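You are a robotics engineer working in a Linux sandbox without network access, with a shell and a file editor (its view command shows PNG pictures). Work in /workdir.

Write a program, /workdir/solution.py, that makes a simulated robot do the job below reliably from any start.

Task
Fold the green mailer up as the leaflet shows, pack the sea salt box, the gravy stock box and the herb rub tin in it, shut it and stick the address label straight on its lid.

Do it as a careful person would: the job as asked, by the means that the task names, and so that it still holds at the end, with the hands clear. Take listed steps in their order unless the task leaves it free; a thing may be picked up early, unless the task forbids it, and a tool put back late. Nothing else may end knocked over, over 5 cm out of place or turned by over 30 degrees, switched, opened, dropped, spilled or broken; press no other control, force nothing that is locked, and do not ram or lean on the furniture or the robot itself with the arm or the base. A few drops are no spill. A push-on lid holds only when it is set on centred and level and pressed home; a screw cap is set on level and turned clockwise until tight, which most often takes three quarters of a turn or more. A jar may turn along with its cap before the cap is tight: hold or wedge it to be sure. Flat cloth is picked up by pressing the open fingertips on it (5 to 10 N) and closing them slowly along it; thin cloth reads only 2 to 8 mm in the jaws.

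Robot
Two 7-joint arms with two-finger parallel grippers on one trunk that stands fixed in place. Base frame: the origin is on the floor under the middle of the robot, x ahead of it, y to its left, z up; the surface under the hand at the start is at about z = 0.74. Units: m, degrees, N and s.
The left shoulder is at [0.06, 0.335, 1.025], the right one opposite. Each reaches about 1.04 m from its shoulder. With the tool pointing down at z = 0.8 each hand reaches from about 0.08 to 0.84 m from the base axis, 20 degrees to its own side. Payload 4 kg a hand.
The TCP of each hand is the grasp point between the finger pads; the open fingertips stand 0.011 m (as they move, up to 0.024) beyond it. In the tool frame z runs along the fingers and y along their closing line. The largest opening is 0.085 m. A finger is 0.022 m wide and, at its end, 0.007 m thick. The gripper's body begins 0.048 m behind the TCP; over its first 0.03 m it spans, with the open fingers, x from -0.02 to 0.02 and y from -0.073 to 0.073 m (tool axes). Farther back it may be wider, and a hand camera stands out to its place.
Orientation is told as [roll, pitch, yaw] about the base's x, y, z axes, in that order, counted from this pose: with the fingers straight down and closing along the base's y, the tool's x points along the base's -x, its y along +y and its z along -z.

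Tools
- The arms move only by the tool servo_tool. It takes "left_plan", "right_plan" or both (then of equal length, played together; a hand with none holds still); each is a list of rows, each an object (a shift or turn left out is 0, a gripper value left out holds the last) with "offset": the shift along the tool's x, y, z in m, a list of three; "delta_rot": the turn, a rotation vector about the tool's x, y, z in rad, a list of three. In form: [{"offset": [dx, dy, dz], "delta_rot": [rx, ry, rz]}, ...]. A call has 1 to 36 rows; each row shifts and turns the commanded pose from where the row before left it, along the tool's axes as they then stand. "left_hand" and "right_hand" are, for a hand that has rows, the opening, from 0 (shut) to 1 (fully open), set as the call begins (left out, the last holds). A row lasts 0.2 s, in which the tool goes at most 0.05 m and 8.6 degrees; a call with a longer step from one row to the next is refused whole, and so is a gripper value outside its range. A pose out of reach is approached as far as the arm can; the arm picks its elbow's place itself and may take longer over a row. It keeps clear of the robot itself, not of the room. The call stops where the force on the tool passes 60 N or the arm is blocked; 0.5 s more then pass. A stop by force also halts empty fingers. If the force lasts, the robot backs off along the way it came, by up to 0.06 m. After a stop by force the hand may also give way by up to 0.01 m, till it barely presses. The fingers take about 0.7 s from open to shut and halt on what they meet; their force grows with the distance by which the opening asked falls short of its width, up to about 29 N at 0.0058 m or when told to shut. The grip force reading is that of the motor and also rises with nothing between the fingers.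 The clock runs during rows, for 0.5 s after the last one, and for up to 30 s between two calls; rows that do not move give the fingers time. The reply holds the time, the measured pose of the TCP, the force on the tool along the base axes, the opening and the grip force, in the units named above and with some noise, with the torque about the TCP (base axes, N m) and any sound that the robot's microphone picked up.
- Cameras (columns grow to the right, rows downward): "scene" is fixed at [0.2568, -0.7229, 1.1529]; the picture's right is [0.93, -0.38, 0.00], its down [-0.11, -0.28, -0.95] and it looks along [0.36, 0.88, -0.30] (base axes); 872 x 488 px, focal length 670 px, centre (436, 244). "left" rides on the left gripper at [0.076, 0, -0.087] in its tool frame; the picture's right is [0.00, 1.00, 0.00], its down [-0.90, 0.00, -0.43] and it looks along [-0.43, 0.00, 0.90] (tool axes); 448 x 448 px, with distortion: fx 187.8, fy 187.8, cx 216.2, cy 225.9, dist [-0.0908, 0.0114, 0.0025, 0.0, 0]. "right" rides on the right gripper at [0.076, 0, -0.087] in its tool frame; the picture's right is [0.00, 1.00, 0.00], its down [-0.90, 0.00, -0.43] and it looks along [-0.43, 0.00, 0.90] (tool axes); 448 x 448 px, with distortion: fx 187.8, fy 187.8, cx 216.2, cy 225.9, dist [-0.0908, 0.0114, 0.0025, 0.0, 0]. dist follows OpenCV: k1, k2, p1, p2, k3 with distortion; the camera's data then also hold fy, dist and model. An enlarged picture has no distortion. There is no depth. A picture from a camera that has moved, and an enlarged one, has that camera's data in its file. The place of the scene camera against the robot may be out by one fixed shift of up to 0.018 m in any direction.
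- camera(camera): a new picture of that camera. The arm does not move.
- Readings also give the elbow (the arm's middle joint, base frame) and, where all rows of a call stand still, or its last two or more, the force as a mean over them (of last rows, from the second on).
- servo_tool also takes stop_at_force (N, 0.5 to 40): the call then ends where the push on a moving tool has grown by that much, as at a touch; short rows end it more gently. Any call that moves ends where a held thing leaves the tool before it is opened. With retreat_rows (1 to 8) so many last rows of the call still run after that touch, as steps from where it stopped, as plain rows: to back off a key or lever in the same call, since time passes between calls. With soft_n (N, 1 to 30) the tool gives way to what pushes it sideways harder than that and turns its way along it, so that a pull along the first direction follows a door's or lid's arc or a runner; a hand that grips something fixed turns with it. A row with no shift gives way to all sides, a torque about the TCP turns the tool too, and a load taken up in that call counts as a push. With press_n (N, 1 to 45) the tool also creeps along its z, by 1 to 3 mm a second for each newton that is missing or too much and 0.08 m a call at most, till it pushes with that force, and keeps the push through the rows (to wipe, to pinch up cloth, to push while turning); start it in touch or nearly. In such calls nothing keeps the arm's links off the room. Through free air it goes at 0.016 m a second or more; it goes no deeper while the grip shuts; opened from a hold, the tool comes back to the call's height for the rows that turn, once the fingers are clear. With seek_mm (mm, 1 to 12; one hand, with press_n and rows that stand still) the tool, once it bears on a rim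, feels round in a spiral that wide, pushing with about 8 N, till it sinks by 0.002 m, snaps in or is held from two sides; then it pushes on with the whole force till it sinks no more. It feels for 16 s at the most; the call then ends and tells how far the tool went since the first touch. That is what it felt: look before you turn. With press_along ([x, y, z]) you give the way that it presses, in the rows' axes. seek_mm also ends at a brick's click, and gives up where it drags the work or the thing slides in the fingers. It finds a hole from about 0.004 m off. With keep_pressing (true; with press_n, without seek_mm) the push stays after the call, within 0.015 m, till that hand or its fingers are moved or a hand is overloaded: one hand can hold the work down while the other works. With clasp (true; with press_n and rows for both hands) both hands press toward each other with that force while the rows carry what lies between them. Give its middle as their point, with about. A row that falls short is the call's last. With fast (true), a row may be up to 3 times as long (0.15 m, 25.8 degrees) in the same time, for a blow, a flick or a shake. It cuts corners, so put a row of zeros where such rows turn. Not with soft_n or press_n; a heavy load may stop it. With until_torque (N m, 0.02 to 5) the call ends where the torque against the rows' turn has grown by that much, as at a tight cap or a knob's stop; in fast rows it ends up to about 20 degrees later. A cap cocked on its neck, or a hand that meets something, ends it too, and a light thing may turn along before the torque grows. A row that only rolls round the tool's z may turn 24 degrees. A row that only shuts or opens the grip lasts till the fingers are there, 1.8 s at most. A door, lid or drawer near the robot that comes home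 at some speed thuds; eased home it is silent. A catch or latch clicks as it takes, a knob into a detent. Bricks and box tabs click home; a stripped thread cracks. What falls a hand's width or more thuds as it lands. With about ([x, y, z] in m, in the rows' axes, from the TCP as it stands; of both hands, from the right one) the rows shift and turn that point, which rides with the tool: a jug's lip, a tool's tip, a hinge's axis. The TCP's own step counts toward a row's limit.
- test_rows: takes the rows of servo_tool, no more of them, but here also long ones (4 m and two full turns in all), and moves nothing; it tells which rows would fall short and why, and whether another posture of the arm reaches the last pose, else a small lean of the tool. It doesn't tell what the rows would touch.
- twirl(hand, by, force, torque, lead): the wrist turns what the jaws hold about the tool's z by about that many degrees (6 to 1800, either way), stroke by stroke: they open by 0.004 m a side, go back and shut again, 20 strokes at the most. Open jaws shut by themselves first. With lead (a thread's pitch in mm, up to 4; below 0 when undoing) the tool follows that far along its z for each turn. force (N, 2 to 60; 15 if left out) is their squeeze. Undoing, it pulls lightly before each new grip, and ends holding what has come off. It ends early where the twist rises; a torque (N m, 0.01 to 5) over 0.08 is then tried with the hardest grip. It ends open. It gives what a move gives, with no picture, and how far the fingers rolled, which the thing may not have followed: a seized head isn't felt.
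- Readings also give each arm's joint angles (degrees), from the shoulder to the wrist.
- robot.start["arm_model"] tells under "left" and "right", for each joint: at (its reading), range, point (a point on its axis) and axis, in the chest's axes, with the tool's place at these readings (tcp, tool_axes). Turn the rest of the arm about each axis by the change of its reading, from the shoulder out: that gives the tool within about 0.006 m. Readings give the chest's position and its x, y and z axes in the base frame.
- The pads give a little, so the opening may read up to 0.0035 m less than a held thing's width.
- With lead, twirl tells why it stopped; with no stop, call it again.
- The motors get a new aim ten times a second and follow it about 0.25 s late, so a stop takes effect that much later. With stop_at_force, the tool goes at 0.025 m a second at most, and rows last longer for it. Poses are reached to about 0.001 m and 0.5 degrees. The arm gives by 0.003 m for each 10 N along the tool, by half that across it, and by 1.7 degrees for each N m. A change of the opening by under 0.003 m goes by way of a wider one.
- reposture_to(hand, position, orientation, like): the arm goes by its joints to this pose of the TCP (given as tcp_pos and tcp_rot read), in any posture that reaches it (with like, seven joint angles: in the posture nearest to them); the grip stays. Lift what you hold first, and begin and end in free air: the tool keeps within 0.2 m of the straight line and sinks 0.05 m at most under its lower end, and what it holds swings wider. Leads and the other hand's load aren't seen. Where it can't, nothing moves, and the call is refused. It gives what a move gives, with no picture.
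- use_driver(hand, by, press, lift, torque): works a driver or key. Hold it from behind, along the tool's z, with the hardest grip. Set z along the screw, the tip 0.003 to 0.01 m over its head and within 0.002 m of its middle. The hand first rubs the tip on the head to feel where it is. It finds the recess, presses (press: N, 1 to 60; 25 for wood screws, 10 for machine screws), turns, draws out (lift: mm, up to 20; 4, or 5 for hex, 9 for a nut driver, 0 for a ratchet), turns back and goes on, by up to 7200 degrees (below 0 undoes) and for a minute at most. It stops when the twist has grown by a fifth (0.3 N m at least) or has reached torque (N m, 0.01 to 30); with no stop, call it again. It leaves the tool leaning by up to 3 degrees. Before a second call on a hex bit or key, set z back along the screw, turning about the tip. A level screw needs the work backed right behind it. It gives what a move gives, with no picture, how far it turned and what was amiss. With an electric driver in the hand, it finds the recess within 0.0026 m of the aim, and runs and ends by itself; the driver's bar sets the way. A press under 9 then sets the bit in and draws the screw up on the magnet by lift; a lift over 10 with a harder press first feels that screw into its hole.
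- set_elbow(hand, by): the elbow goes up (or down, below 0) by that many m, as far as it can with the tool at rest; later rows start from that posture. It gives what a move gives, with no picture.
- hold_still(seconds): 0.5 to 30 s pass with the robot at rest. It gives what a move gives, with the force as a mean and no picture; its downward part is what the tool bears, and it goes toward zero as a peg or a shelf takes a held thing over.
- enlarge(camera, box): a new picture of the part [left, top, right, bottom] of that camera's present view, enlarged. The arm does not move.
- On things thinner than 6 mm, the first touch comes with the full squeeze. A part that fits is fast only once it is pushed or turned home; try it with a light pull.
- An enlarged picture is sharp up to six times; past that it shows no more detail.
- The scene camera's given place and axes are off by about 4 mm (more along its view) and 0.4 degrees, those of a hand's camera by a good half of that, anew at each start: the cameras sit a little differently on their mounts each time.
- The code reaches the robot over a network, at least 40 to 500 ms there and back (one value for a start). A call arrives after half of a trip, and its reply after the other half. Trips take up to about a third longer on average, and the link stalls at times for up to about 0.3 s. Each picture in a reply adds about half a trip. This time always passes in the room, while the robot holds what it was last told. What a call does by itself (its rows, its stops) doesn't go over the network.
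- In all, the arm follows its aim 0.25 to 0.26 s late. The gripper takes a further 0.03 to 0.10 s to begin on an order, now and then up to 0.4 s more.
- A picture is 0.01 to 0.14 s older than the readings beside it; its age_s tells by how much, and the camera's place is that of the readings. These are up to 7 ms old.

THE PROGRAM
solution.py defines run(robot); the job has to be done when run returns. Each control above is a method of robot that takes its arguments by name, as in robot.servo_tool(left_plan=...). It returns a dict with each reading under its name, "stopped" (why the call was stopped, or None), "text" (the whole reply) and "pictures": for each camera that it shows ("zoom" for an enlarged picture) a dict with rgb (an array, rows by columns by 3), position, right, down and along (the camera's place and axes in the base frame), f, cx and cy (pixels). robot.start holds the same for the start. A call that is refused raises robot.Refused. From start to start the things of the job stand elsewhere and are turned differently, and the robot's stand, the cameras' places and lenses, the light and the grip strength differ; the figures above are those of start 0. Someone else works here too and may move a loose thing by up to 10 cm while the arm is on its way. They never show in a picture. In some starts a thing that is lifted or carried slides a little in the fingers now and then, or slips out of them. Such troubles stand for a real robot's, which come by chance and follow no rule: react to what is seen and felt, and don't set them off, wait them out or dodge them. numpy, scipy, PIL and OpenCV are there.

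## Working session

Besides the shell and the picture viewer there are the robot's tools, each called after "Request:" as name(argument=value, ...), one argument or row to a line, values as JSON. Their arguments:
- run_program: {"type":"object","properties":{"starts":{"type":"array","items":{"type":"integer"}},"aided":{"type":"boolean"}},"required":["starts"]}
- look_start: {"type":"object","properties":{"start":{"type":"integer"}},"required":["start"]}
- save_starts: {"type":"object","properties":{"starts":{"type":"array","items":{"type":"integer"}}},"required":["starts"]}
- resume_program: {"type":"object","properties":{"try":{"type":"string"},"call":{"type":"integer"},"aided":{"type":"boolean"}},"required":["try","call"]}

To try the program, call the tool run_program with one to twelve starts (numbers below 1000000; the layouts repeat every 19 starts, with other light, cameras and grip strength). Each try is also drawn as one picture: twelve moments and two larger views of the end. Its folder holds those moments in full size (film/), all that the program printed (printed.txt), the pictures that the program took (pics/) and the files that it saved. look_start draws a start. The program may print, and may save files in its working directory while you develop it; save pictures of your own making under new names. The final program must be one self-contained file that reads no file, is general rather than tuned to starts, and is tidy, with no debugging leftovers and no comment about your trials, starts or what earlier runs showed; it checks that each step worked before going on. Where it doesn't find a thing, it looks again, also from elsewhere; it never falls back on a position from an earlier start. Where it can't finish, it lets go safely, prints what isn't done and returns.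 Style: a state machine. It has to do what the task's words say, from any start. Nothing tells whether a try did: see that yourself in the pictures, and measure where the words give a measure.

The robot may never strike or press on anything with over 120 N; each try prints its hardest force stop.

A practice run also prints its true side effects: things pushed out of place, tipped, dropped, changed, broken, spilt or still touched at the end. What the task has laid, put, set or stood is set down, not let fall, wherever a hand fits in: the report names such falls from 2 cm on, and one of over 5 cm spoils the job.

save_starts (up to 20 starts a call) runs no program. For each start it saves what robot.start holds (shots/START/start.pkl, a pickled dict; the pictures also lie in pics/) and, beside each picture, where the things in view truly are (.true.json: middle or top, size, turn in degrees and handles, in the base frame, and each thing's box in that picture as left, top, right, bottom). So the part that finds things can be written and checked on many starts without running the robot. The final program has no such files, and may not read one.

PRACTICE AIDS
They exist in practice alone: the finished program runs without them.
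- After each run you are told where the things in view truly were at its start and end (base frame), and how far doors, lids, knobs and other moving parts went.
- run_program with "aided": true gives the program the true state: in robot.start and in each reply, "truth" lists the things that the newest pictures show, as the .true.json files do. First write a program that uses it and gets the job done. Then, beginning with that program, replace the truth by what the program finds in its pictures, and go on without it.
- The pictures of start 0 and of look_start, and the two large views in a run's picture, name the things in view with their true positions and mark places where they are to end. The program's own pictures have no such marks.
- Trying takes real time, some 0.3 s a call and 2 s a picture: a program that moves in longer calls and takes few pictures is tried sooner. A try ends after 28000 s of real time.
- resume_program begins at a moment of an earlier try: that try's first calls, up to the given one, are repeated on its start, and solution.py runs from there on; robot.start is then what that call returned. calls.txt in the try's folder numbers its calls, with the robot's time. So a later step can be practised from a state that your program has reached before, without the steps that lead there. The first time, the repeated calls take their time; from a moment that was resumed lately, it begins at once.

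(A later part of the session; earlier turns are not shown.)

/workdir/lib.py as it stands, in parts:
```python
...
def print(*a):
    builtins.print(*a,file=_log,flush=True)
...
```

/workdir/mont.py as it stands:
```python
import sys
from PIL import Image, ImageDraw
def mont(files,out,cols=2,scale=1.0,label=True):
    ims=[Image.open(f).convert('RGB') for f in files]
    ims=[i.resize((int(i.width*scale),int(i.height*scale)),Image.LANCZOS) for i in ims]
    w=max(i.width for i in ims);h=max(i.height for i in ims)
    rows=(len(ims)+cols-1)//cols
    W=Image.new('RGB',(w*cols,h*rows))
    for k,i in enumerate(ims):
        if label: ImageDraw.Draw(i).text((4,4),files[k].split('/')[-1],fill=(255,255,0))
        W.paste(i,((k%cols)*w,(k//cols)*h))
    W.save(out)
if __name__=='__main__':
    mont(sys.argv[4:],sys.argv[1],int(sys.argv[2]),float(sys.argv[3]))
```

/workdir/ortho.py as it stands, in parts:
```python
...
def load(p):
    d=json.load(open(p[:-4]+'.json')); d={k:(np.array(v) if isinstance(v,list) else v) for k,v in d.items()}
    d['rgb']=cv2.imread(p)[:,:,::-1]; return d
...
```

```bash
cd /workdir && cat src/f_fold.py src/g_pack.py src/h_shut.py
```

```text
# ---------------------------------------------------------------------------- folding

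class Crease:
    """A crease of the floor: where a point of the panel beyond it is when that is folded up."""

    def __init__(self, u, v):
        self.middle = vec(u, v, HINGE_W)
        self.outward = vec(np.sign(u), np.sign(v), 0)

    def swing(self, point, angle):
        """Where a point of the flat card goes."""
        axis = np.cross(self.outward, vec(0, 0, 1))
        return self.middle + turn(axis, angle) @ (vec(*point) - self.middle)

    def angle_of(self, point):
        """The fold at which the panel's outer face passes through a point."""
        out, up = (point - self.middle) @ self.outward, point[2] - HINGE_W
        return np.degrees(np.arctan2(up, out) + np.arcsin(HINGE_W / np.hypot(out, up)))


BACK, FRONT = Crease(0, HALF_WIDTH), Crease(0, -HALF_WIDTH)
WING_EDGE = vec(0.089, 0.240, 0), vec(0.153, 0.219, 0)


def heading(direction):
    return np.degrees(np.arctan2(direction[1], direction[0]))


class Folder:
    def __init__(self, arms):
        self.arms = arms

    def travel(self, aims, height, grips=None):
        """Up to a clear height, across, and down to each hand's aim."""
        paths = {}
        for hand, aim in aims.items():
            now = self.arms.aim(hand, aim.tip)
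            top = self.box.origin[2] + height
            paths[hand] = [now._replace(point=vec(*now.point[:2], max(top, now.point[2]))),
                           aim._replace(point=vec(*aim.point[:2], max(top, aim.point[2]))), aim]
        if grips:
            self.arms.move({hand: path[:1] for hand, path in paths.items()},
                           {hand: self.arms.opening(hand) + 0.003 for hand in paths})
            paths = {hand: path[1:] for hand, path in paths.items()}
        self.arms.move(paths, grips)
        for hand in aims:
            self.arms.settle(hand)

    def pin(self, hand, u, v, camera, lean, height, force=22, opening=0.06):
        """Hold the flat card down with the fingertips."""
        arms = self.arms
        aim = self.box.aim((u, v, CARD + 0.006), camera, lean)
        up = pose_of(aim)[1][2]
        lowest = vec(-PAD_HALF_WIDTH * np.sign(up[0].round(3)), -(opening / 2 + PAD_THICKNESS) * np.sign(up[1].round(3)), 0)
        self.travel({hand: aim._replace(tip=fingertips(opening) + lowest)}, height, {hand: opening})
        arms.shift(hand, vec(0, 0, -0.012), step=0.005)
        for _ in range(3):
            missing = force - arms.force(hand)[2]
            if missing < 3:
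                return
            arms.shift(hand, vec(0, 0, -missing / 3000), step=0.005)
        raise Trouble("the card could not be held down")

    def catch_edge(self, hand, crease, first, second, tilt, height):
        """Raise a flat edge a little by friction, then dip both fingers in behind it.

        `first` and `second` are the fingers' places on the edge. Returns the hand's aim as a
        function of the fold, the squeeze on the edge, the lean and the lag of the second finger.
        """
        span = np.linalg.norm(second - first)
        along = (second - first) / span
        normal = np.cross(vec(0, 0, 1), along)
        order = np.sign(normal @ crease.outward)
        normal *= order
        opening = span - PAD_THICKNESS
        dip = span * sin(tilt)

        def at(angle, squeeze, lean, lag, depth=dip, finger=0):
            tip = fingertips(opening, -PAD_HALF_WIDTH, order * (finger - 0.5) * span) - vec(0, 0, depth)
            point = crease.swing((first, second)[finger] - normal * squeeze, angle) - vec(0, 0, 0.0005)
            return self.box.aim(point, heading(normal) + order * np.degrees(lag / span), along[:2] * lean, tip)

        def push():
            return self.arms.force(hand) @ self.box.axes @ normal

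        arms = self.arms
        low = np.degrees((dip + 0.007) / ((second - crease.middle) @ crease.outward))
        self.travel({hand: at(0, -0.008, -1, 0.004, -0.005)}, height, {hand: opening})
        for force in (5.5, 7, 8):
            squeeze = 0.004
            arms.go(hand, at(0, -0.007, -1, 0.004, 0.0017), at(0, squeeze, -1, 0.004, 0.0017),
                    *[at(0, squeeze, -1, 0.004, 0.0003)] * 4, step=0.004)
            for _ in range(4):
                self.note(f"pushed {squeeze:.4f}")
                if push() > force - 1 or squeeze > 0.013:
                    break
                squeeze += min(0.004, (force - push()) / 1400)
                arms.go(hand, *[at(0, squeeze, -1, 0.004, 0.0003)] * 4)
            arms.go(hand, at(low, squeeze, -1, 0.004, 0), at(low, squeeze, tilt, 0.004, 0),
                    at(low + 1, squeeze, tilt, -0.004, finger=1), at(low + 1, squeeze, 0, -0.005, finger=1),
                    *[at(low + 2, squeeze, 0, 0)] * 4, step=0.008)
            self.note("handed")
            if push() > 1.5:
                return at, squeeze
            arms.go(hand, at(low + 2, -0.01, 0, 0), at(0, -0.01, -1, 0.004, -0.005), step=0.015, grip=opening)
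        raise Trouble("the card's edge could not be caught")

    def lift_back(self):
        """Crease the back wall: catch the far edge of the right wing and swing it upright."""
        arms = self.arms
        near, far = WING_EDGE
        at, squeeze = self.catch_edge("right", BACK, near + 0.15 * (far - near), near + 0.6 * (far - near), 25, 0.06)

        def rising(a, squeeze):
            return at(a, squeeze, np.interp(a, [15, 45], [0, 25]), np.interp(a, [10, 20], [0, 0.003]))

        arms.go("right", *[rising(a, np.interp(a, [25, 60], [squeeze, 0.002])) for a in sweep(12, 96, 4)], step=0.015)
        self.note("raised")
        arms.go("right", *[rising(a, -0.001) for a in sweep(96, 32, 8)], step=0.025, grip=arms.opening("right") + 0.003)

    def before_front(self, a, radius, depth, lean):
        point = FRONT.swing((0.055, -HALF_WIDTH - radius, 0), a)
        return self.box.aim(point, TO_FRONT, (15, -lean), fingertips(0, -PAD_HALF_WIDTH) - vec(0, 0, depth))

    def behind_back(self, a, u, radius, lean):
        point = BACK.swing((u, HALF_WIDTH + radius, 0), a)
        return self.box.aim(point, TO_BACK, (lean, 0), fingertips(0, -PAD_HALF_WIDTH))

    def go_round(self, hand, v, camera, grip=0.0):
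        """Take a hand round its own side of the mailer, to the front or to the back."""
        box, side = self.box, SIDE[hand]
        now = self.arms.aim(hand, fingertips())
        u0, v0, w0 = box.to_local(now.point)
        out = now._replace(point=box.to_base((max(0.23, side * u0) * side, v0, max(w0, 0.11))))
        self.arms.go(hand, now._replace(point=box.to_base((u0, v0, max(w0, 0.05)))), out,
                     box.aim((side * 0.23, v, 0.11), camera), grip=grip)

    def lift_front(self):
        """Crease the front wall, whose edge stands out over the table's."""
        arms, at = self.arms, self.before_front
        self.go_round("right", -0.12, TO_FRONT)
        self.travel({"right": at(0, WALL + 0.008, 0.012, 20)}, 0.05)
        arms.go("right", at(0, WALL - 0.004, 0.012, 20), step=0.004)
        arms.go("right", *[at(a, WALL - np.interp(a, [15, 40], [0.004, 0.001]), 0.012, 20) for a in sweep(5, 75, 5)], step=0.008)
        self.note("raised")
        arms.go("right", *[at(a, WALL + 0.002, 0.012, 20) for a in sweep(75, 22, 10)], step=0.015)

    def set_front(self):
        at = self.before_front
        self.arms.go("right", *[at(a, WALL, 0.012, np.interp(a, [40, 100], [20, 5])) for a in sweep(22, 90, 6)], step=0.015)
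        self.overfold("right", FRONT, lambda a: at(a, 0.064, 0, 5), 92)
        self.arms.shift("right", self.box.axes @ vec(0, -0.07, 0.02), step=0.02)
        self.note("set")

    def set_back(self):
        arms, box = self.arms, self.box
        self.go_round("right", 0.2, TO_BACK)
        tip = fingertips(0, -PAD_HALF_WIDTH) - vec(0, 0, 0.018)

        def on_wing(a, clear=0.0):
            return box.aim(BACK.swing((0.106, 0.234 + clear, 0), a), TO_BACK - 18, (27, -6), tip)

        arms.go("right", on_wing(22, 0.03), on_wing(25, 0.004), *[on_wing(a, -0.001) for a in sweep(30, 92, 5)], step=0.02)
        at = self.behind_back
        arms.go("right", at(97, 0.09, 0.155, 20), at(106, 0.05, 0.15, 10), at(112, 0.02, 0.11, 0), at(116, 0.02, 0.065, 0), step=0.02)
        self.overfold("right", BACK, lambda a: at(a, 0.02, 0.065, 0), 116)
        arms.shift("right", box.axes @ vec(0.02, 0.14, 0.01), step=0.02)
        self.note("set")

    def overfold(self, hand, crease, behind, start, goal=155):
        """Press a wall far past upright, so that it springs back to about upright, and let it up."""
        arms = self.arms
        asked = start
        for _ in range(8):
            reached = crease.angle_of(self.box.to_local(arms.tip(hand, behind(asked).tip)))
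            if reached > goal - 1 or np.linalg.norm(arms.force(hand)) > 27:
                break
            last, asked = asked, goal if asked < goal else asked + min(goal + 2 - reached, 6)
            arms.go(hand, *[behind(a) for a in sweep(last, asked, 4)[1:]], step=0.01)
        arms.stay(hand, 10)
        self.note("dwelt", [hand])
        arms.go(hand, *[behind(a) for a in sweep(asked, 108, 8)], step=0.015)

    def raise_walls(self):
        self.pin("left", -0.05, -0.028, TO_LEFT, (-20, 0), 0.1, opening=0.04)
        self.lift_back()
        self.pin("left", -0.05, 0.005, TO_LEFT, (-20, 0), 0.02, opening=0.04)
        self.locate()
        self.lift_front()
        self.pin("left", -0.218, 0, TO_LEFT, (-25, 0), 0.1, force=26, opening=0.075)
        self.locate()
        self.set_front()
        self.locate()
        self.set_back()

    def fold_ear(self, hand, end):
        """Push an ear in, low down, till it nearly lies on its wall; `end` is 1 at the back, -1 in front."""
        box, side = self.box, SIDE[hand]
        radius = 0.046 if end > 0 else 0.042

        def at(a, radius=radius, w=0.016):
            normal = vec(sin(a), cos(a))
            gap = HINGE_W + np.abs(normal) @ (0.0045, PAD_HALF_WIDTH)
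            u, v = vec(EAR_HINGE, HALF_WIDTH + 0.002) + radius * vec(cos(a), -sin(a)) + gap * normal
            return box.aim((side * u, end * v, w), TO_FRONT, (side * 48, end * np.interp(a, [-30, 0, 90, 170], [10, 0, 0, -16])))

        start = at(-45)
        self.arms.go(hand, start._replace(point=start.point + box.axes @ vec(side * 0.06, 0, 0.07)),
                     start._replace(point=start.point + box.axes @ vec(side * 0.03, 0, 0.01)), start)
        self.arms.go(hand, *[at(a) for a in sweep(-45, 170, 12)], step=0.012)
        self.note("pushed", [hand])
        self.arms.go(hand, *[at(a) for a in sweep(170, 80, 15)], step=0.015)
        self.arms.shift(hand, box.axes @ vec(side * 0.08, 0, 0.05))
        self.note("folded", [hand])

    def lift_side(self, hand):
        """Crease a side wall: catch its free edge and swing it up against the ears."""
        arms, side = self.arms, SIDE[hand]
        crease, end = Crease(side * HALF_LENGTH, 0), HALF_LENGTH + WALL + WALL_TOP + INNER_WALL
        at, squeeze = self.catch_edge(hand, crease, vec(side * end, 0, 0), vec(side * (end + TAB), -0.031, 0), 25, 0.06)
        arms.go(hand, *[at(a, np.interp(a, [20, 55, 100], [squeeze, 0.003, 0.006]), 0, 0) for a in sweep(12, 100, 4)], step=0.015)
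        self.note("raised", [hand])

        def on_top(a, radius, lean):
            """The fingers on the inner wall, which is bent over the top crease by that angle."""
            u, w = vec(HALF_LENGTH, WALL + HINGE_W) + radius * vec(-sin(a), cos(a)) + HINGE_W * vec(cos(a), sin(a))
            return self.box.aim((side * u, -0.015, w), OUTWARD[hand], (side * lean, 0), fingertips(arms.opening(hand), -PAD_HALF_WIDTH))

        arms.go(hand, on_top(8, 0.06, 15), *[on_top(a, np.interp(a, [20, 50], [0.05, 0.042]), 30) for a in sweep(20, 115, 12)], step=0.012)
        self.note("creased", [hand])
        arms.go(hand, on_top(80, 0.05, 30), on_top(45, 0.06, 30), on_top(0, 0.065, 30), on_top(-45, 0.09, 20), on_top(-65, 0.13, 10),
                grip=arms.opening(hand) + 0.003, step=0.025)
        self.note("released", [hand])

    def straighten_back(self, hand):
        """Nudge the back wall upright by the lid's wing, so that its ears lie level."""
        arms, box, side = self.arms, self.box, SIDE[hand]

        def at(a, u=0.115):
            return box.aim(BACK.swing((side * u, HALF_WIDTH + 0.15, 0), a), OUTWARD[hand], (side * 20, 25), fingertips(0, y=side * PAD_THICKNESS))

        arms.go(hand, box.aim((side * 0.23, 0, 0.12), OUTWARD[hand], (side * 20, 0)), at(60, 0.23), at(60), grip=0)
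        arms.go(hand, *[at(a) for a in sweep(60, 95, 5)], step=0.015)
        self.note("back", [hand])
        arms.go(hand, at(70), at(65, 0.23), box.aim((side * 0.26, 0, 0.1), OUTWARD[hand]))

    def roll_side(self, hand):
        """Roll the inner wall over the ears with one finger while the other keeps the outer wall up."""
        arms, box, side = self.arms, self.box, SIDE[hand]

        def outer(w, opening, lean=0, gap=0.001):
            tip = fingertips(opening, y=-side * opening / 2)
            return box.aim((side * (HALF_LENGTH + HINGE_W + gap), -0.004, w), TO_FRONT, (side * lean, 0), tip)

        arms.go(hand, outer(0.1, 0.055, 20, 0.15), outer(0.066, 0.055, 40, 0.1), grip=0.055)
        arms.go(hand, outer(0.062, 0.055, 40, 0.05), outer(0.06, 0.055, 40), step=0.012)
        self.note("up", [hand])
        for w, opening, lean in ((0.056, 0.055, 22), (0.05, 0.045, 10), (0.044, 0.035, 0), (0.028, 0.026, 0)):
            arms.go(hand, *[outer(w, opening, lean)] * 2, grip=opening, step=0.006)
            self.note(f"{w}", [hand])
        arms.sounds.clear()
        arms.go(hand, *[outer(0.027, 0.015, gap=0)] * 6, grip=0.0)
        self.note("squeezed", [hand])
        if not 0.007 < arms.opening(hand) < 0.021:
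            raise Trouble("the inner wall did not roll in")
        for lean in (0, -9, 10, -10, 12, -12):
            arms.go(hand, *[outer(0.028, arms.opening(hand), lean, 0)] * 3)
            self.note(f"rock{lean}", [hand])
            if arms.sounds.count("click") >= 2:
                break
        arms.stay(hand, 3, grip=0.03)
        arms.go(hand, outer(0.035, 0.03, gap=0.008), outer(0.1, 0.03, gap=0.008))
        self.note("done", [hand])

    def withdraw(self, hand):
        """Take a hand up and out to its own side of the mailer."""
        now = self.arms.aim(hand, fingertips())
        u, v, w = self.box.to_local(now.point)
        w = max(w, 0.11)
        self.arms.go(hand, now._replace(point=self.box.to_base((u, v, w))),
                     now._replace(point=self.box.to_base((SIDE[hand] * max(0.24, abs(u)), v, w))),
                     self.box.aim((SIDE[hand] * 0.24, -0.02, 0.11), TO_FRONT), grip=self.arms.opening(hand) + 0.003)

    def hold_front(self, hand):
        """Pinch the front wall, bring it upright and bear down on it."""
        arms, box = self.arms, self.box

        def at(v, w):
            return box.aim((SIDE[hand] * 0.052, v, w), OUTWARD[hand])

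        arms.go(hand, box.aim((SIDE[hand] * 0.22, -0.07, 0.11), OUTWARD[hand]), at(-0.071, 0.1), grip=0.05)
        arms.settle(hand)
        arms.go(hand, at(-0.07, 0.05), at(-HALF_WIDTH, 0.047), step=0.015)
        arms.stay(hand, 3, grip=0.0)
        arms.shift(hand, vec(0, 0, -0.007), step=0.004)
        self.note("holding")

    def fold_ears(self, hand):
        self.go_round(hand, 0.12, TO_FRONT)
        self.fold_ear(hand, 1)
        self.fold_ear(hand, -1)


# ---------------------------------------------------------------------------- packing

# `place` is where it is set down in the mailer, `push_to` the u to which it is then slid, `hold_at`
# how far in front of its middle the fingers take it and `lean` how far the wrist leans forward.
Good = namedtuple("Good", "name length width height place push_to hold_at lean")
GOODS = (Good("sea salt box", 0.070, 0.046, 0.018, (-0.016, 0.004), -0.054, 0.0, 0),
         Good("herb rub tin", 0.052, 0.052, 0.018, (0.018, 0.022), 0.051, 0.0, 11),
         Good("gravy stock box", 0.075, 0.040, 0.017, (0.002, 0.004), None, 0.015, 0))
GRIP_HEIGHT = 0.008


class Packer(Folder):
    def grasp_for(self, good, seen):
        """The frame of the thing, with v away from the hand's camera, and the lean of the wrist."""
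        toward = heading(SHOULDER["left"] - seen.origin)
        cameras = [toward] if good.length == good.width else [seen.yaw, seen.yaw + 180]
        for lean in range(good.lean, 23, 2):
            for camera in sorted(cameras, key=lambda c: abs(wrap(c - 150))):
                frame = Frame(*seen.origin, camera - TO_FRONT)
                aim = frame.aim((0, -good.hold_at, GRIP_HEIGHT), TO_FRONT, (0, -lean))
                if np.allclose(within_reach("left", aim).lean, aim.lean, atol=2):
                    return frame, lean
        raise Trouble(f"the {good.name} is out of reach")

    def pick(self, good):
        arms = self.arms
        frame, lean = self.grasp_for(good, self.sight(good))
        tip = fingertips(good.width)

        def at(w):
            return frame.aim((0, -good.hold_at, w), TO_FRONT, (0, -lean), tip)

        self.travel({"left": at(0.04)}, 0.12, {"left": min(FULL_OPENING, good.width + 0.028)})
        arms.go("left", at(GRIP_HEIGHT), step=0.015)
        arms.stay("left", 3, grip=0.0)
        self.note("gripped", ["left"])
        arms.go("left", at(0.04), at(0.12))
        if abs(arms.opening("left") - good.width) > 0.006:
            raise Trouble(f"the {good.name} is not in the hand")
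        return lean

    def put_in(self, good, lean):
        arms, box = self.arms, self.box
        u, v = good.place
        tip = fingertips(good.width)

        def at(w, v=v):
            return box.aim((u, v - good.hold_at, w + CARD + GRIP_HEIGHT), TO_FRONT, (0, -lean), tip)

        arms.go("left", at(0.11, -0.02)._replace(point=box.to_base((-0.17, -0.03, 0.12))), at(0.11, -0.02), at(0.075, 0))
        arms.settle("left")
        arms.go("left", at(0.012), step=0.02)
        self.note("low", ["left"])
        touched = arms.go("left", at(-0.005), step=0.003, stop_at_force=2.5)
        self.note(f"down {touched}", ["left"])
        arms.stay("left", 3, grip=good.width + 0.007)
        arms.go("left", at(0.03), step=0.015)
        if good.push_to is not None:
            side = np.sign(good.push_to)

            def behind(u, w, clear=0.0):
                return box.aim((u - side * (good.width / 2 + PAD_THICKNESS + clear), v, w), TO_FRONT, (side * -4, -lean))

            arms.go("left", behind(u, 0.04, 0.008), behind(u, 0.04, 0.008), behind(u, 0.04, 0.008), grip=0.0, step=0.015)
            arms.go("left", behind(u, 0.016, 0.006), behind(good.push_to, 0.016), step=0.008)
            self.note("pushed", ["left"])
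            arms.go("left", behind(good.push_to, 0.03, 0.008))
        arms.go("left", at(0.06, 0), at(0.11, -0.02), at(0.11, -0.02)._replace(point=box.to_base((-0.17, -0.03, 0.12))))


# ---------------------------------------------------------------------------- shutting

LID_HINGE = vec(0, 0.062, WALL + HINGE_W)
RIM = 0.0765


def ray(angle):
    """A direction across the mailer: 0 is toward the back, 90 up and 180 toward the front."""
    return vec(0, cos(angle), sin(angle))


def on_lid(lid, along, above=0.0):
    """A point of the lid, where that points along the ray `lid`."""
    return LID_HINGE + along * ray(lid) + above * ray(lid - 90)


def on_tuck(lid, tuck, along, above=0.0):
    """A point of the tuck flap, where that is folded by the angle `tuck`."""
    return on_lid(lid, LID) + along * ray(lid + tuck) + above * ray(lid + tuck - 90)


class Shutter(Packer):
    def bear_down(self, hand, force, stiffness):
        """Lower a hand that is on the mailer till it presses with that force; tells how far it went."""
        total = 0
        for _ in range(4):
            missing = force - self.arms.force(hand)[2]
            if missing < 0.25 * force:
                return total
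            aim = self.arms.aim(hand)
            drop = min(missing / stiffness, 0.006)
            self.arms.go(hand, *[aim._replace(point=aim.point - vec(0, 0, drop))] * 3)
            total += drop
        raise Trouble("the mailer could not be held down")

    def hold_rim(self, hand, lean):
        """Hold the mailer down by the top of a side wall."""
        arms, side = self.arms, SIDE[hand]

        def at(out, up):
            return self.box.aim((side * (0.0945 + out), -0.015, RIM + up), OUTWARD[OTHER[hand]], (side * lean, 0), fingertips(0, -PAD_HALF_WIDTH))

        arms.go(hand, at(0.12, 0.04), at(0, 0.008), grip=0.0)
        arms.settle(hand)
        arms.go(hand, at(0, 0.003), *[at(0, -0.003)] * 3, step=0.005)
        self.bear_down(hand, 16, 2200)
        self.note("rim held")

    def leave_rim(self, hand):
        self.arms.shift(hand, vec(0, 0, 0.02), step=0.012)
        self.arms.shift(hand, self.box.axes @ vec(SIDE[hand] * 0.12, 0, 0.03))

    def tuck_hold(self, hand, lid, tuck, out=0.0, sag=0.0):
        """The aim of a level hand that holds the end of the tuck flap."""
        side = SIDE[hand]
        point = on_tuck(lid, tuck, 0.032) + vec(side * (0.062 + out), 0, 0) - sag * ray(lid)
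        return self.box.aim(point, 90 - side * (180 - lid - tuck), (side * 90, 0))

    def take_tuck(self, hand, lid, tuck, opening):
        arms = self.arms
        arms.go(hand, self.tuck_hold(hand, lid, tuck, 0.15), self.tuck_hold(hand, lid, tuck, 0.04), grip=opening)
        arms.settle(hand)
        arms.go(hand, self.tuck_hold(hand, lid, tuck), step=0.02)
        arms.stay(hand, 3, grip=0.0)
        self.note("tuck taken")
        if not 0.001 < arms.opening(hand) < 0.008:
            raise Trouble("the tuck flap is not in the hand")

    def leave_tuck(self, hand):
        self.arms.stay(hand, 2, grip=0.022)
        self.arms.shift(hand, self.box.axes @ vec(SIDE[hand] * 0.15, 0, 0))

    def fold_wing(self, hand, lid):
        """Push a wing round till it nearly lies on the lid."""
        arms, box, side = self.arms, self.box, SIDE[hand]
        outward, inward = vec(side, 0, 0), ray(lid + 90)

        def at(a, radius=0.05):
            normal = sin(a) * outward - cos(a) * inward
            point = on_lid(lid, 0.062) + WING_HINGE * outward + radius * (cos(a) * outward + sin(a) * inward)
            point += (HINGE_W + PAD_HALF_WIDTH * abs(cos(a))) * normal
            return box.aim(point, TO_BACK, (side * 80, np.interp(a, [0, 90, 170], [10, 0, -16])))

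        arms.go(hand, at(-15, 0.14), at(-30, 0.06), grip=0.0)
        arms.settle(hand)
        arms.go(hand, *[at(a) for a in sweep(-25, 172, 12)], step=0.012)
        self.note("wing pushed")
        arms.go(hand, *[at(a) for a in sweep(172, 70, 15)], at(70)._replace(point=at(70).point + box.axes @ outward * 0.1), step=0.02)
        self.note("wing folded")

    def fold_flaps(self):
        arms = self.arms
        self.hold_rim("right", 45)
        self.take_tuck("left", 90, 0, 0.075)
        arms.go("left", *[self.tuck_hold("left", 90, f, sag=0.002) for f in sweep(0, 115, 8)])
        self.note("rolled")
        arms.go("left", *[self.tuck_hold("left", 90, f) for f in sweep(115, 55, 8)])
        self.bear_down("left", 9, 1500)
        self.leave_rim("right")
        self.note("borne")
        self.fold_wing("right", 90)
        self.take_tuck("right", 90, 55, 0.022)
        self.bear_down("right", 9, 1500)
        self.leave_tuck("left")
        self.note("swapped")
        self.fold_wing("left", 90)

    def astride(self, lid, tuck, clear=0.0):
        """The right hand with one fingertip on the lid and one on the tuck flap, and its opening."""
        back = on_lid(lid, LID - 0.048, HINGE_W + clear)
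        front = on_tuck(lid, tuck, np.interp(tuck, [62, 110], [0.036, 0.025]), HINGE_W + clear)
        opening = np.linalg.norm(back - front)
        lean = np.degrees(np.arctan2(front[2] - back[2], back[1] - front[1]))
        return self.box.aim((back + front) / 2, TO_RIGHT, (0, lean), fingertips(opening)), opening

    def shut_lid(self):
        arms, box = self.arms, self.box
        self.hold_rim("left", 82)
        for first, last in ((90, 115), (115, 125), (125, 145)):
            arms.go("right", *[self.tuck_hold("right", a, np.interp(a, [90, 145], [55, 65])) for a in sweep(first, last, 3)], step=0.012)
            self.note(f"lid {last}")
        arms.go("right", *[self.tuck_hold("right", a, 62) for a in sweep(145, 120, 5)], step=0.02)
        self.leave_tuck("right")
        self.note("let go")
        aim, opening = self.astride(118, 62, 0.004)
        above = aim._replace(point=aim.point - 0.06 * pose_of(aim)[1][:, 2])
        arms.go("right", above._replace(point=above.point + box.axes @ vec(0.18, 0, 0)), above, grip=opening)
        arms.settle("right")
        arms.go("right", *[self.astride(a, 62, 0.004)[0] for a in sweep(118, 138, 4)], step=0.012)
        self.note("astride")
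        for tuck in (78, 94, 110):
            aim, opening = self.astride(138, tuck)
            arms.go("right", aim, aim, grip=opening)
            self.note(f"tuck {tuck}")
        for first, last in ((138, 150), (150, 158), (158, 165)):
            arms.go("right", *[self.astride(a, 110)[0] for a in sweep(first, last, 2)], step=0.005)
            self.note(f"lid {last}")
        self.snap(size=.17)

        def pressing(lid, lean):
            tip = fingertips(0.075, y=-0.075 / 2)
            return box.aim(on_lid(lid, LID - 0.048, HINGE_W), TO_RIGHT, (0, lean), tip)

        arms.go("right", pressing(165, -15), pressing(165, -5), grip=0.075, step=0.008)
        self.note("opened")
        for first, last in ((165, 172), (172, 179), (179, 184)):
            arms.go("right", *[pressing(a, 0) for a in sweep(first, last, 3)], step=0.005)
            self.note(f"lid {last}", ["right"])
        arms.shift("right", vec(0, 0, 0.06), step=0.012)
        arms.shift("right", box.axes @ vec(0.2, 0, 0))
        self.note("shut")
```

```bash
cd /workdir; ls runs | tail -8; ls runs/050_start4 runs/052_start4; cat runs/050_start4/log.txt
```

```text
045_start4
046_start4
047_start4
048_start4
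049_start4
050_start4
051_start4
052_start4
runs/050_start4:
calls.txt
film
film.png
log.txt
pics
printed.txt
solution.py

runs/052_start4:
calls.txt
film
film.png
log.txt
pics
printed.txt
solution.py
grip 6 True [0. 0. 0.] [0.092, 0.092, 0.0] 0 0 [0.814, 0.816] F [ 0.6 -0.2  2.7] T [0.09 0.02 0.  ] 0.0002 [  0.  37. -38.]
peel 30 -0.001 8 True [-0.  2.  7.] [0.092, 0.092, 0.0] 0 0 [0.814, 0.83] F [-1.8  2.8 10.8] T [0.39 0.1  0.05] 0.0002 [  0.  37. -38.]
peel 60 -0.001 11 True [-2.  7. 13.] [0.092, 0.092, 0.0] 0 0 [0.814, 0.842] F [-3.1  3.8 15.7] T [ 0.41 -0.   -0.11] 0.0009 [  0.  37. -38.]
peel 90 0 14 True [-2.  8. 15.] [0.092, 0.092, 0.0] 0 0 [0.814, 0.847] F [-1.5  8.8 13.6] T [ 0.3   0.38 -0.02] 0.0003 [  0.  37. -38.]
peel 110 0.003 17 True [-2.  8. 15.] [0.092, 0.092, 0.0] 0 0 [0.814, 0.845] F [-1.8  5.4 10. ] T [ 0.08  0.47 -0.28] 0.0003 [  0.  37. -38.]
peel 110 0.008 20 True [-2.  8. 15.] [0.092, 0.092, 0.0] 0 0 [0.814, 0.845] F [ 0.2 -2.6  3.8] T [-0.1   0.31 -0.23] 0.0003 [  0.  37. -38.]
peel 110 0.015 23 True [-0.  9. 16.] [0.092, 0.092, 0.0] 1 1 [0.816, 0.847] F [  4.5 -12.6  -1. ] T [-0.4  -0.12  0.15] 0.0008 [  1.  40. -36.]
peel 110 0.025 26 True [-2. 27. 22.] [0.092, 0.092, 0.0] 1 5 [0.819, 0.855] F [ 0.4 -6.1 -5.6] T [-0.16 -0.17  0.2 ] 0.0002 [  0.  54. -32.]
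peel 110 0.04 29 True [-2. 44. 34.] [0.092, 0.092, 0.0] 1 16 [0.826, 0.872] F [ 1.9 -9.6  1.2] T [-0.34 -0.15  0.17] 0.0002 [ -0.  63. -23.]
peel 110 0.06 32 True [-2. 73. 46.] [0.092, 0.092, 0.0] 1 31 [0.83, 0.892] F [-0.2 -3.8 -2.5] T [-0.12  0.19  0.05] 0.0002 [  0.  78. -12.]
peel 110 0.085 35 True [ -2. 106.  60.] [0.092, 0.092, 0.0] -1 57 [0.834, 0.916] F [ 0.5  0.1 -1.1] T [-0.    0.02  0.03] 0.0002 [ -0.  50. -38.]
```

```bash
cd /workdir && python3 -c "
import json
t=json.load(open('shots/4/pics/000_scene.true.json'))
for x in t['things']:
    if 'label' in x['name']: print(json.dumps(x))
print([k for k in t.keys()])
"; ls shots/4/pics; tail -60 runs/050_start4/solution.py | head -70
```

```text
{"name": "address label", "centre": [0.627, -0.317, 0.815], "size": [0.092, 0.092, 0.0], "yaw": -104.0, "tilt": 0, "foot_top_z": [0.814, 0.816], "box": [482, 176, 543, 195]}
{"name": "label feeder", "centre": [0.663, -0.326, 0.777], "size": [0.12, 0.118, 0.075], "yaw": -104.0, "tilt": 0, "foot_top_z": [0.74, 0.815], "box": [459, 171, 535, 227]}
['time_s', 'things']
000_left.json
000_left.png
000_left.true.json
000_right.json
000_right.png
000_right.true.json
000_scene.json
000_scene.png
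000_scene.true.json
    def __init__(s,robot): s.r=robot;s.start=robot.start;s.Refused=robot.Refused;s.T={};s.fresh=set();s.n=0;s.see(robot.start);s.sc=(robot.start.get('pictures') or {}).get('scene')
    def see(s,r):
        if r.get('truth'): s.fresh=set()
        for t in r.get('truth') or []:
            n=t['name'].replace('green mailer ','');s.T[n]=t;s.fresh.add(n)
    def __getattr__(s,name):
        def f(**kw):
            r=getattr(s.r,name)(**kw);s.see(r);s.n+=1
            if name not in('camera','enlarge'):
                extra=[l for l in r['text'].split('\n') if not l.startswith(('clock','left_','right_','chest','left joints allow','right joints allow','truth')) and 'as much as was asked' not in l]
                if extra: log('   >>',s.n,' | '.join(extra)[:260])
            return r
        return f
class DevMixin:
    def locate(s,*a,**k):
        if s.arms.robot.n: s.arms.robot.camera(camera='scene')
        m=s.arms.robot.T['green mailer'];s.box=Frame(m['centre'][0],m['centre'][1],.74,m['yaw'])
    def note(s,tag,hands=HANDS,joints=False):
        sp=s.arms.robot
        if LOOK: sp.camera(camera='scene')
        m=sp.T.get('green mailer');out=[f"{tag} #{sp.n} t{s.arms.reading['clock']:.0f}"]
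        for h in hands:
            out.append(f"{h[0]}{(s.box.to_local(s.arms.tip(h))*1e3).round().astype(int).tolist()} F{(s.arms.force(h)@s.box.axes).round(1).tolist()} o{s.arms.opening(h)*1e3:.0f}".replace(', ',','))
            if joints: out.append(str(np.round(s.arms.reading[h+'_joint angles']).astype(int).tolist()).replace(' ',''))
        if m: out.append(f"box{(s.box.to_local(m['centre'])*1e3).round().astype(int).tolist()} y{m['yaw']-s.box.yaw:.0f} t{m['tilt']}".replace(', ',','))
        out.append(' '.join(f"{v}{'=' if k in sp.fresh else '~'}{sp.T[k]['now']:.0f}" for k,v in SHORT.items() if k in sp.T and v not in HIDE and abs(sp.T[k]['now'])>1.5))
        log(*out)
    def sight(s,good):
        t=s.arms.robot.T[good.name];return Frame(t['centre'][0],t['centre'][1],.74,t['yaw'])
    def goods(s):
        s.arms.robot.camera(camera='left')
        for g in GOODS:
            t=s.arms.robot.T[g.name];log('  ',g.name,g.name in s.arms.robot.fresh,(s.box.to_local(t['centre'])*1e3).round().tolist(),round(t['yaw']-s.box.yaw),t['tilt'])
    def snap(s,P=(0,0,.06),size=.25):
        sp=s.arms.robot
        if sp.sc is None: sp.sc=sp.camera(camera='scene')['pictures']['scene']
        c=sp.sc;d=s.box.to_base(P)-c['position'];z=d@c['along'];u=c['f']*(d@c['right'])/z+c['cx'];v=c['f']*(d@c['down'])/z+c['cy'];w=size*c['f']/z;h=w*488/872
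        sp.enlarge(camera='scene',box=[int(max(0,u-w)),int(max(0,v-h)),int(min(872,u+w)),int(min(488,v+h))])
HIDE='lbe lfe rbe rfe lo ro li ri lt rt lw rw F B'.split()
class D(DevMixin,Shutter): pass
def run(robot):
    d=D(Arms(Spy(robot)));a=d.arms;sp=a.robot;sp.camera(camera='scene');b=d.box=Frame(.449,-.005,.74,-89)
    def lab(tag,cam='scene'):
        sp.camera(camera=cam);t=sp.T['address label'];log(tag,sp.n,'address label' in sp.fresh,(fr.to_local(t['centre'])*1e3).round(),t['size'],round(t['yaw']-fr.yaw),t['tilt'],t['foot_top_z'],'F',(a.force('right')@fr.axes).round(1),'T',(vec(*a.reading['right_ft_torque'])@fr.axes).round(2),a.opening('right'),(fr.to_local(sp.T['label feeder']['centre'])*1e3).round())
    try:
        a.go('left',b.aim((-.42,0.05,.25),TO_LEFT))
        t=sp.T['address label'];fr=Frame(*t['centre'],t['yaw']);al=55
        def hold(f,p,tilt=0):
            aim=f.aim((0,0,0),al,90*vec(sin(al),-cos(al)))
            pl,ax=pose_of(aim);R=turn(f.axes[:,0],-tilt)
            return aim_of((f.to_base(p)-R@ax@fingertips(),R@ax),fingertips())
        back=vec(sin(al),-cos(al),0);g=vec(.002,-.038,0)
        a.go('right',hold(fr,g+.06*back+vec(0,0,.06)),hold(fr,g+.04*back),grip=.016);a.settle('right')
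        a.go('right',hold(fr,g),step=.015)
        a.stay('right',3,grip=0);lab('grip')
        def peel(th,p): return hold(fr,vec(.002,-.023+p,0)+(.015+p)*vec(0,-cos(th),sin(th)),th)
        for th,p in ((30,-.001),(60,-.001),(90,0),(110,.003),(110,.008),(110,.015),(110,.025),(110,.04),(110,.06),(110,.085)):
            a.go('right',*[peel(th,p)]*3,step=.006);lab(f'peel {th} {p}');d.snap(b.to_local(fr.origin+[0,0,.025]),.13)
            if np.linalg.norm(a.force('right'))>17: break
    except Trouble as e: log('TROUBLE',e);d.snap();d.note('end',joints=True)
```

```bash
cd /workdir && cat runs/047_start4/log.txt runs/051_start4/log.txt runs/052_start4/log.txt | cut -c1-200; cat runs/050_start4/calls.txt | tail -12 | cut -c1-200; cat runs/050_start4/printed.txt | tail
```

```text
at 6 True [0.627, -0.317, 0.815] [315. 173.  75.] [0.092, 0.092, 0.0] -15 0 [0.814, 0.816] [-0.5  0.1  0.6] 0.0164
grip 9 True [0.627, -0.317, 0.815] [315. 173.  75.] [0.092, 0.092, 0.0] -15 0 [0.814, 0.816] [-0.2  0.3  1.9] 0.0004
peel 11 True [0.622, -0.316, 0.815] [314. 168.  75.] [0.092, 0.092, 0.0] -15 0 [0.814, 0.816] [ 6.2  0.2 -3.7] 0.0004
peel 14 True [0.601, -0.314, 0.821] [312. 147.  81.] [0.092, 0.092, 0.0] -16 4 [0.818, 0.824] [  3.6  -1.4 -13.9] 0.0007
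peel 17 True [0.578, -0.307, 0.846] [304. 124. 106.] [0.092, 0.092, 0.0] -17 22 [0.829, 0.863] [  1.9  -0.3 -17.7] 0.005
over 20 True [0.45, -0.043, 0.863] [ 38.   0. 123.] [0.092, 0.092, 0.0] -12 35 [0.831, 0.896] [  1.1  -2.  -17.4] 0.0042
over 23 True [0.45, -0.043, 0.864] [ 38.   0. 124.] [0.092, 0.092, 0.0] -12 35 [0.831, 0.896] [  0.9  -2.3 -18.2] 0.0044
grip 6 True [0. 0. 0.] [0.092, 0.092, 0.0] 0 0 [0.814, 0.816] F [ 0.4 -0.5  2.2] T [0.07 0.05 0.24] 0.0004 [  0.  37. -38.]
bent 30 8 True [-0.  2.  8.] [0.092, 0.092, 0.0] 0 0 [0.814, 0.831] F [-3.1  1.5  3.8] T [0.15 0.1  0.11] 0.0004 [  0.  37. -38.]
taut 30 0.0040 10 True [-0.  2.  8.] [0.092, 0.092, 0.0] 0 0 [0.814, 0.831] F [-4.2  5.3 -1.1] T [ 0.08 -0.01 -0.15] 0.0004 [  0.  37. -38.]
held 13 True [-0.  2.  8.] [0.092, 0.092, 0.0] 0 0 [0.814, 0.831] F [-4.7  6.6 -1. ] T [ 0.08  0.05 -0.05] 0.0004 [  0.  37. -38.]
bent 60 16 True [-2.  7. 13.] [0.092, 0.092, 0.0] 0 0 [0.814, 0.842] F [-1.8 -2.3  3.3] T [ 0.04  0.04 -0.09] 0.0004 [  0.  37. -38.]
taut 60 0.0040 18 True [-2.  7. 13.] [0.092, 0.092, 0.0] 0 0 [0.814, 0.842] F [-2.4  1.6 -5.1] T [-0.04  0.02 -0.09] 0.0004 [  0.  37. -38.]
held 21 True [-2.  7. 13.] [0.092, 0.092, 0.0] 0 0 [0.814, 0.842] F [-3.9  1.4 -5.4] T [-0.06  0.32  0.08] 0.0004 [  0.  37. -38.]
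bent 90 24 True [-2.  8. 15.] [0.092, 0.092, 0.0] 0 0 [0.814, 0.846] F [-1.1 -4.6  5.4] T [-0.18  0.07 -0.07] 0.0004 [  0.  37. -38.]
taut 90 0.0058 27 True [-2.  8. 15.] [0.092, 0.092, 0.0] 0 0 [0.814, 0.846] F [-1.9 -3.8 -6.6] T [-0.11 -0.04 -0.08] 0.0004 [  0.  37. -38.]
held 30 True [-2.  7. 15.] [0.092, 0.092, 0.0] 0 0 [0.814, 0.846] F [-1.1 -2.9 -7. ] T [-0.11  0.12 -0.08] 0.0004 [  0.  37. -38.]
bent 125 33 True [-2.  7. 13.] [0.092, 0.092, 0.0] 0 0 [0.814, 0.841] F [ 1.5 -7.5  5.3] T [-0.33 -0.02 -0.01] 0.0004 [  0.  37. -38.]
taut 125 0.0037 35 True [-2.  7. 13.] [0.092, 0.092, 0.0] 0 0 [0.814, 0.841] F [ 0.6 -9.6  0.9] T [-0.28 -0.05  0.08] 0.0004 [  0.  37. -38.]
held 38 True [-2.  7. 13.] [0.092, 0.092, 0.0] 0 0 [0.814, 0.841] F [ 0.1 -9.6  0.6] T [-0.3   0.24 -0.19] 0.0004 [  0.  37. -38.]
up 0.005 42 True [-2.  7. 15.] [0.092, 0.092, 0.0] 0 0 [0.814, 0.846] F [-1.7 -1.1 -9.7] T [-0.14 -0.15 -0.11] 0.0004 [  0.  37. -37.]
up 0.01 44 True [-0. 10. 19.] [0.092, 0.092, 0.0] 0 3 [0.817, 0.851] F [ -2.5   5.1 -13.8] T [ 0.03 -0.14  0.  ] 0.0004 [  1.  38. -35.]
held 47 True [-1. 10. 20.] [0.092, 0.092, 0.0] 0 3 [0.818, 0.852] F [ -0.5   3.  -13. ] T [-0.03 -0.05 -0.04] 0.0004 [  1.  37. -34.]
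up 0.02 49 True [-1.  9. 26.] [0.092, 0.092, 0.0] -1 8 [0.821, 0.861] F [ -0.4   3.4 -12.9] T [ 0.02 -0.26 -0.17] 0.0004 [  1.  32. -30.]
up 0.03 51 True [-0.  6. 34.] [0.092, 0.092, 0.0] -1 15 [0.826, 0.873] F [ -0.4   3.4 -14. ] T [-0.06 -0.23 -0.11] 0.0004 [  1.  24. -23.]
up 0.04 53 True [ 0.  3. 40.] [0.092, 0.092, 0.0] -1 22 [0.828, 0.882] F [  0.6   3.4 -14.6] T [ 0.04  0.02 -0.23] 0.0004 [  2.  16. -18.]
up 0.05 55 True [-0.  1. 46.] [0.092, 0.092, 0.0] -1 29 [0.83, 0.892] F [  0.2   2.3 -16.5] T [ 0.03 -0.04 -0.24] 0.0004 [  2.   7. -13.]
up 0.06 57 True [-1. -5. 51.] [0.092, 0.092, 0.0] -1 42 [0.83, 0.903] F [  0.1   2.  -17.9] T [-0.06 -0.27 -0.18] 0.0004 [  2. -11.  -7.]
up 0.07 59 True [ -2. -18.  53.] [0.092, 0.092, 0.0] 1 63 [0.824, 0.912] F [ -0.4  -2.2 -21. ] T [-0.2  -0.38  0.02] 0.0004 [  2. -40.   1.]
up 0.08 61 True [ -0. -10.  67.] [0.092, 0.092, 0.0] 0 50 [0.841, 0.923] F [  1.2   1.8 -22.3] T [-0.12 -0.46 -0.01] 0.0004 [  4. -23.  11.]
in 90 5 True [0. 0. 0.] 0 0 [0.814, 0.816] F [-1.1 -0.3 -0.2] L [-0.3  0.5  0. ] 0.0165 [  0.  37. -38.]
grip 7 True [0. 0. 0.] 0 0 [0.814, 0.816] F [0.8 0.7 1.6] L [-0.1 -0.4 -0.1] 0.0004 [  0.  37. -38.]
pull (0, -0.004, 0) 10 True [0. 0. 0.] 0 0 [0.814, 0.816] F [-2.1  7.6 -0.1] L [-0.4  0.2 -0.2] 0.0004 [  0.  37. -38.]
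pull (0, 0, 0) 12 True [0. 0. 0.] 0 0 [0.814, 0.816] F [ 0.2 -1.7 -0.6] L [ 0.4 -0.3 -0.1] 0.0004 [  0.  37. -38.]
pull (0, 0, 0.007) 14 True [-0.  1.  1.] 0 1 [0.816, 0.817] F [ -2.1   3.6 -13. ] L [-0.4 -0.7 -0.5] 0.0004 [  0.  37. -37.]
pull (0, 0, 0) 16 True [0. 0. 0.] 0 0 [0.814, 0.816] F [-0.4 -1.6 -0.5] L [-0.1 -0.1  0. ] 0.0004 [  0.  37. -38.]
open 18 True [0. 0. 0.] 0 0 [0.814, 0.816] F [-0.5  0.1 -0.6] L [0.2 0.7 0.1] 0.016 [  0.  37. -38.]
out False 21 True [0. 0. 0.] 0 0 [0.814, 0.816] F [ 0.3 -1.1 -0.1] L [ 0.6  0.4 -0.5] 0.016 [  0.  37. -38.]
   >> 22 right hand out of reach, approached as far as the arm can: row 10 (row 10: joint 4 at its end (1 is at the shoulder); short by 0.006 m and 6.0 degrees)
TROUBLE the right hand could not reach its aim
end #24 t479 l[-420,48,252] F[-0.4,-0.2,0.0] o0 [15,22,38,90,-14,74,-66] r[317,91,94] F[-0.5,0.0,0.6] o16 [-60,70,-68,145,-19,-55,-6] box[0,0,1] y0 t0 L=91 T=88
298 476.8 s servo_tool
299 476.9 s camera
300 477.0 s enlarge
301 479.1 s servo_tool
302 479.2 s camera
303 479.3 s enlarge
304 481.6 s servo_tool
305 481.6 s camera
306 481.8 s enlarge
307 484.2 s servo_tool
308 484.3 s camera
309 484.5 s enlarge
```

```bash
cd /workdir && cat last.sh; ls runs/050_start4/pics | tail -12; python3 mont.py m0.png 2 0.8 $(ls runs/050_start4/pics/*zoom*.png | tail -6)
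```

```text
#!/bin/bash
# usage: last.sh cols scale [n] [pattern] -> prints log, montage m0.png of pictures of last run
d=$(ls -d runs/* | tail -1); echo $d; grep -v '^pose' $d/log.txt | cut -c1-330; rm -f m0.png
f=$(ls $d/pics/*.png | grep -v '/000_' | grep -E "${4:-zoom}" | tail -${3:-100})
[ -n "$f" ] && python3 mont.py m0.png ${1:-2} ${2:-1} $f
date +%T
350_scene.json
350_scene.png
351_zoom.json
351_zoom.png
353_scene.json
353_scene.png
354_zoom.json
354_zoom.png
356_scene.json
356_scene.png
357_zoom.json
357_zoom.png
```

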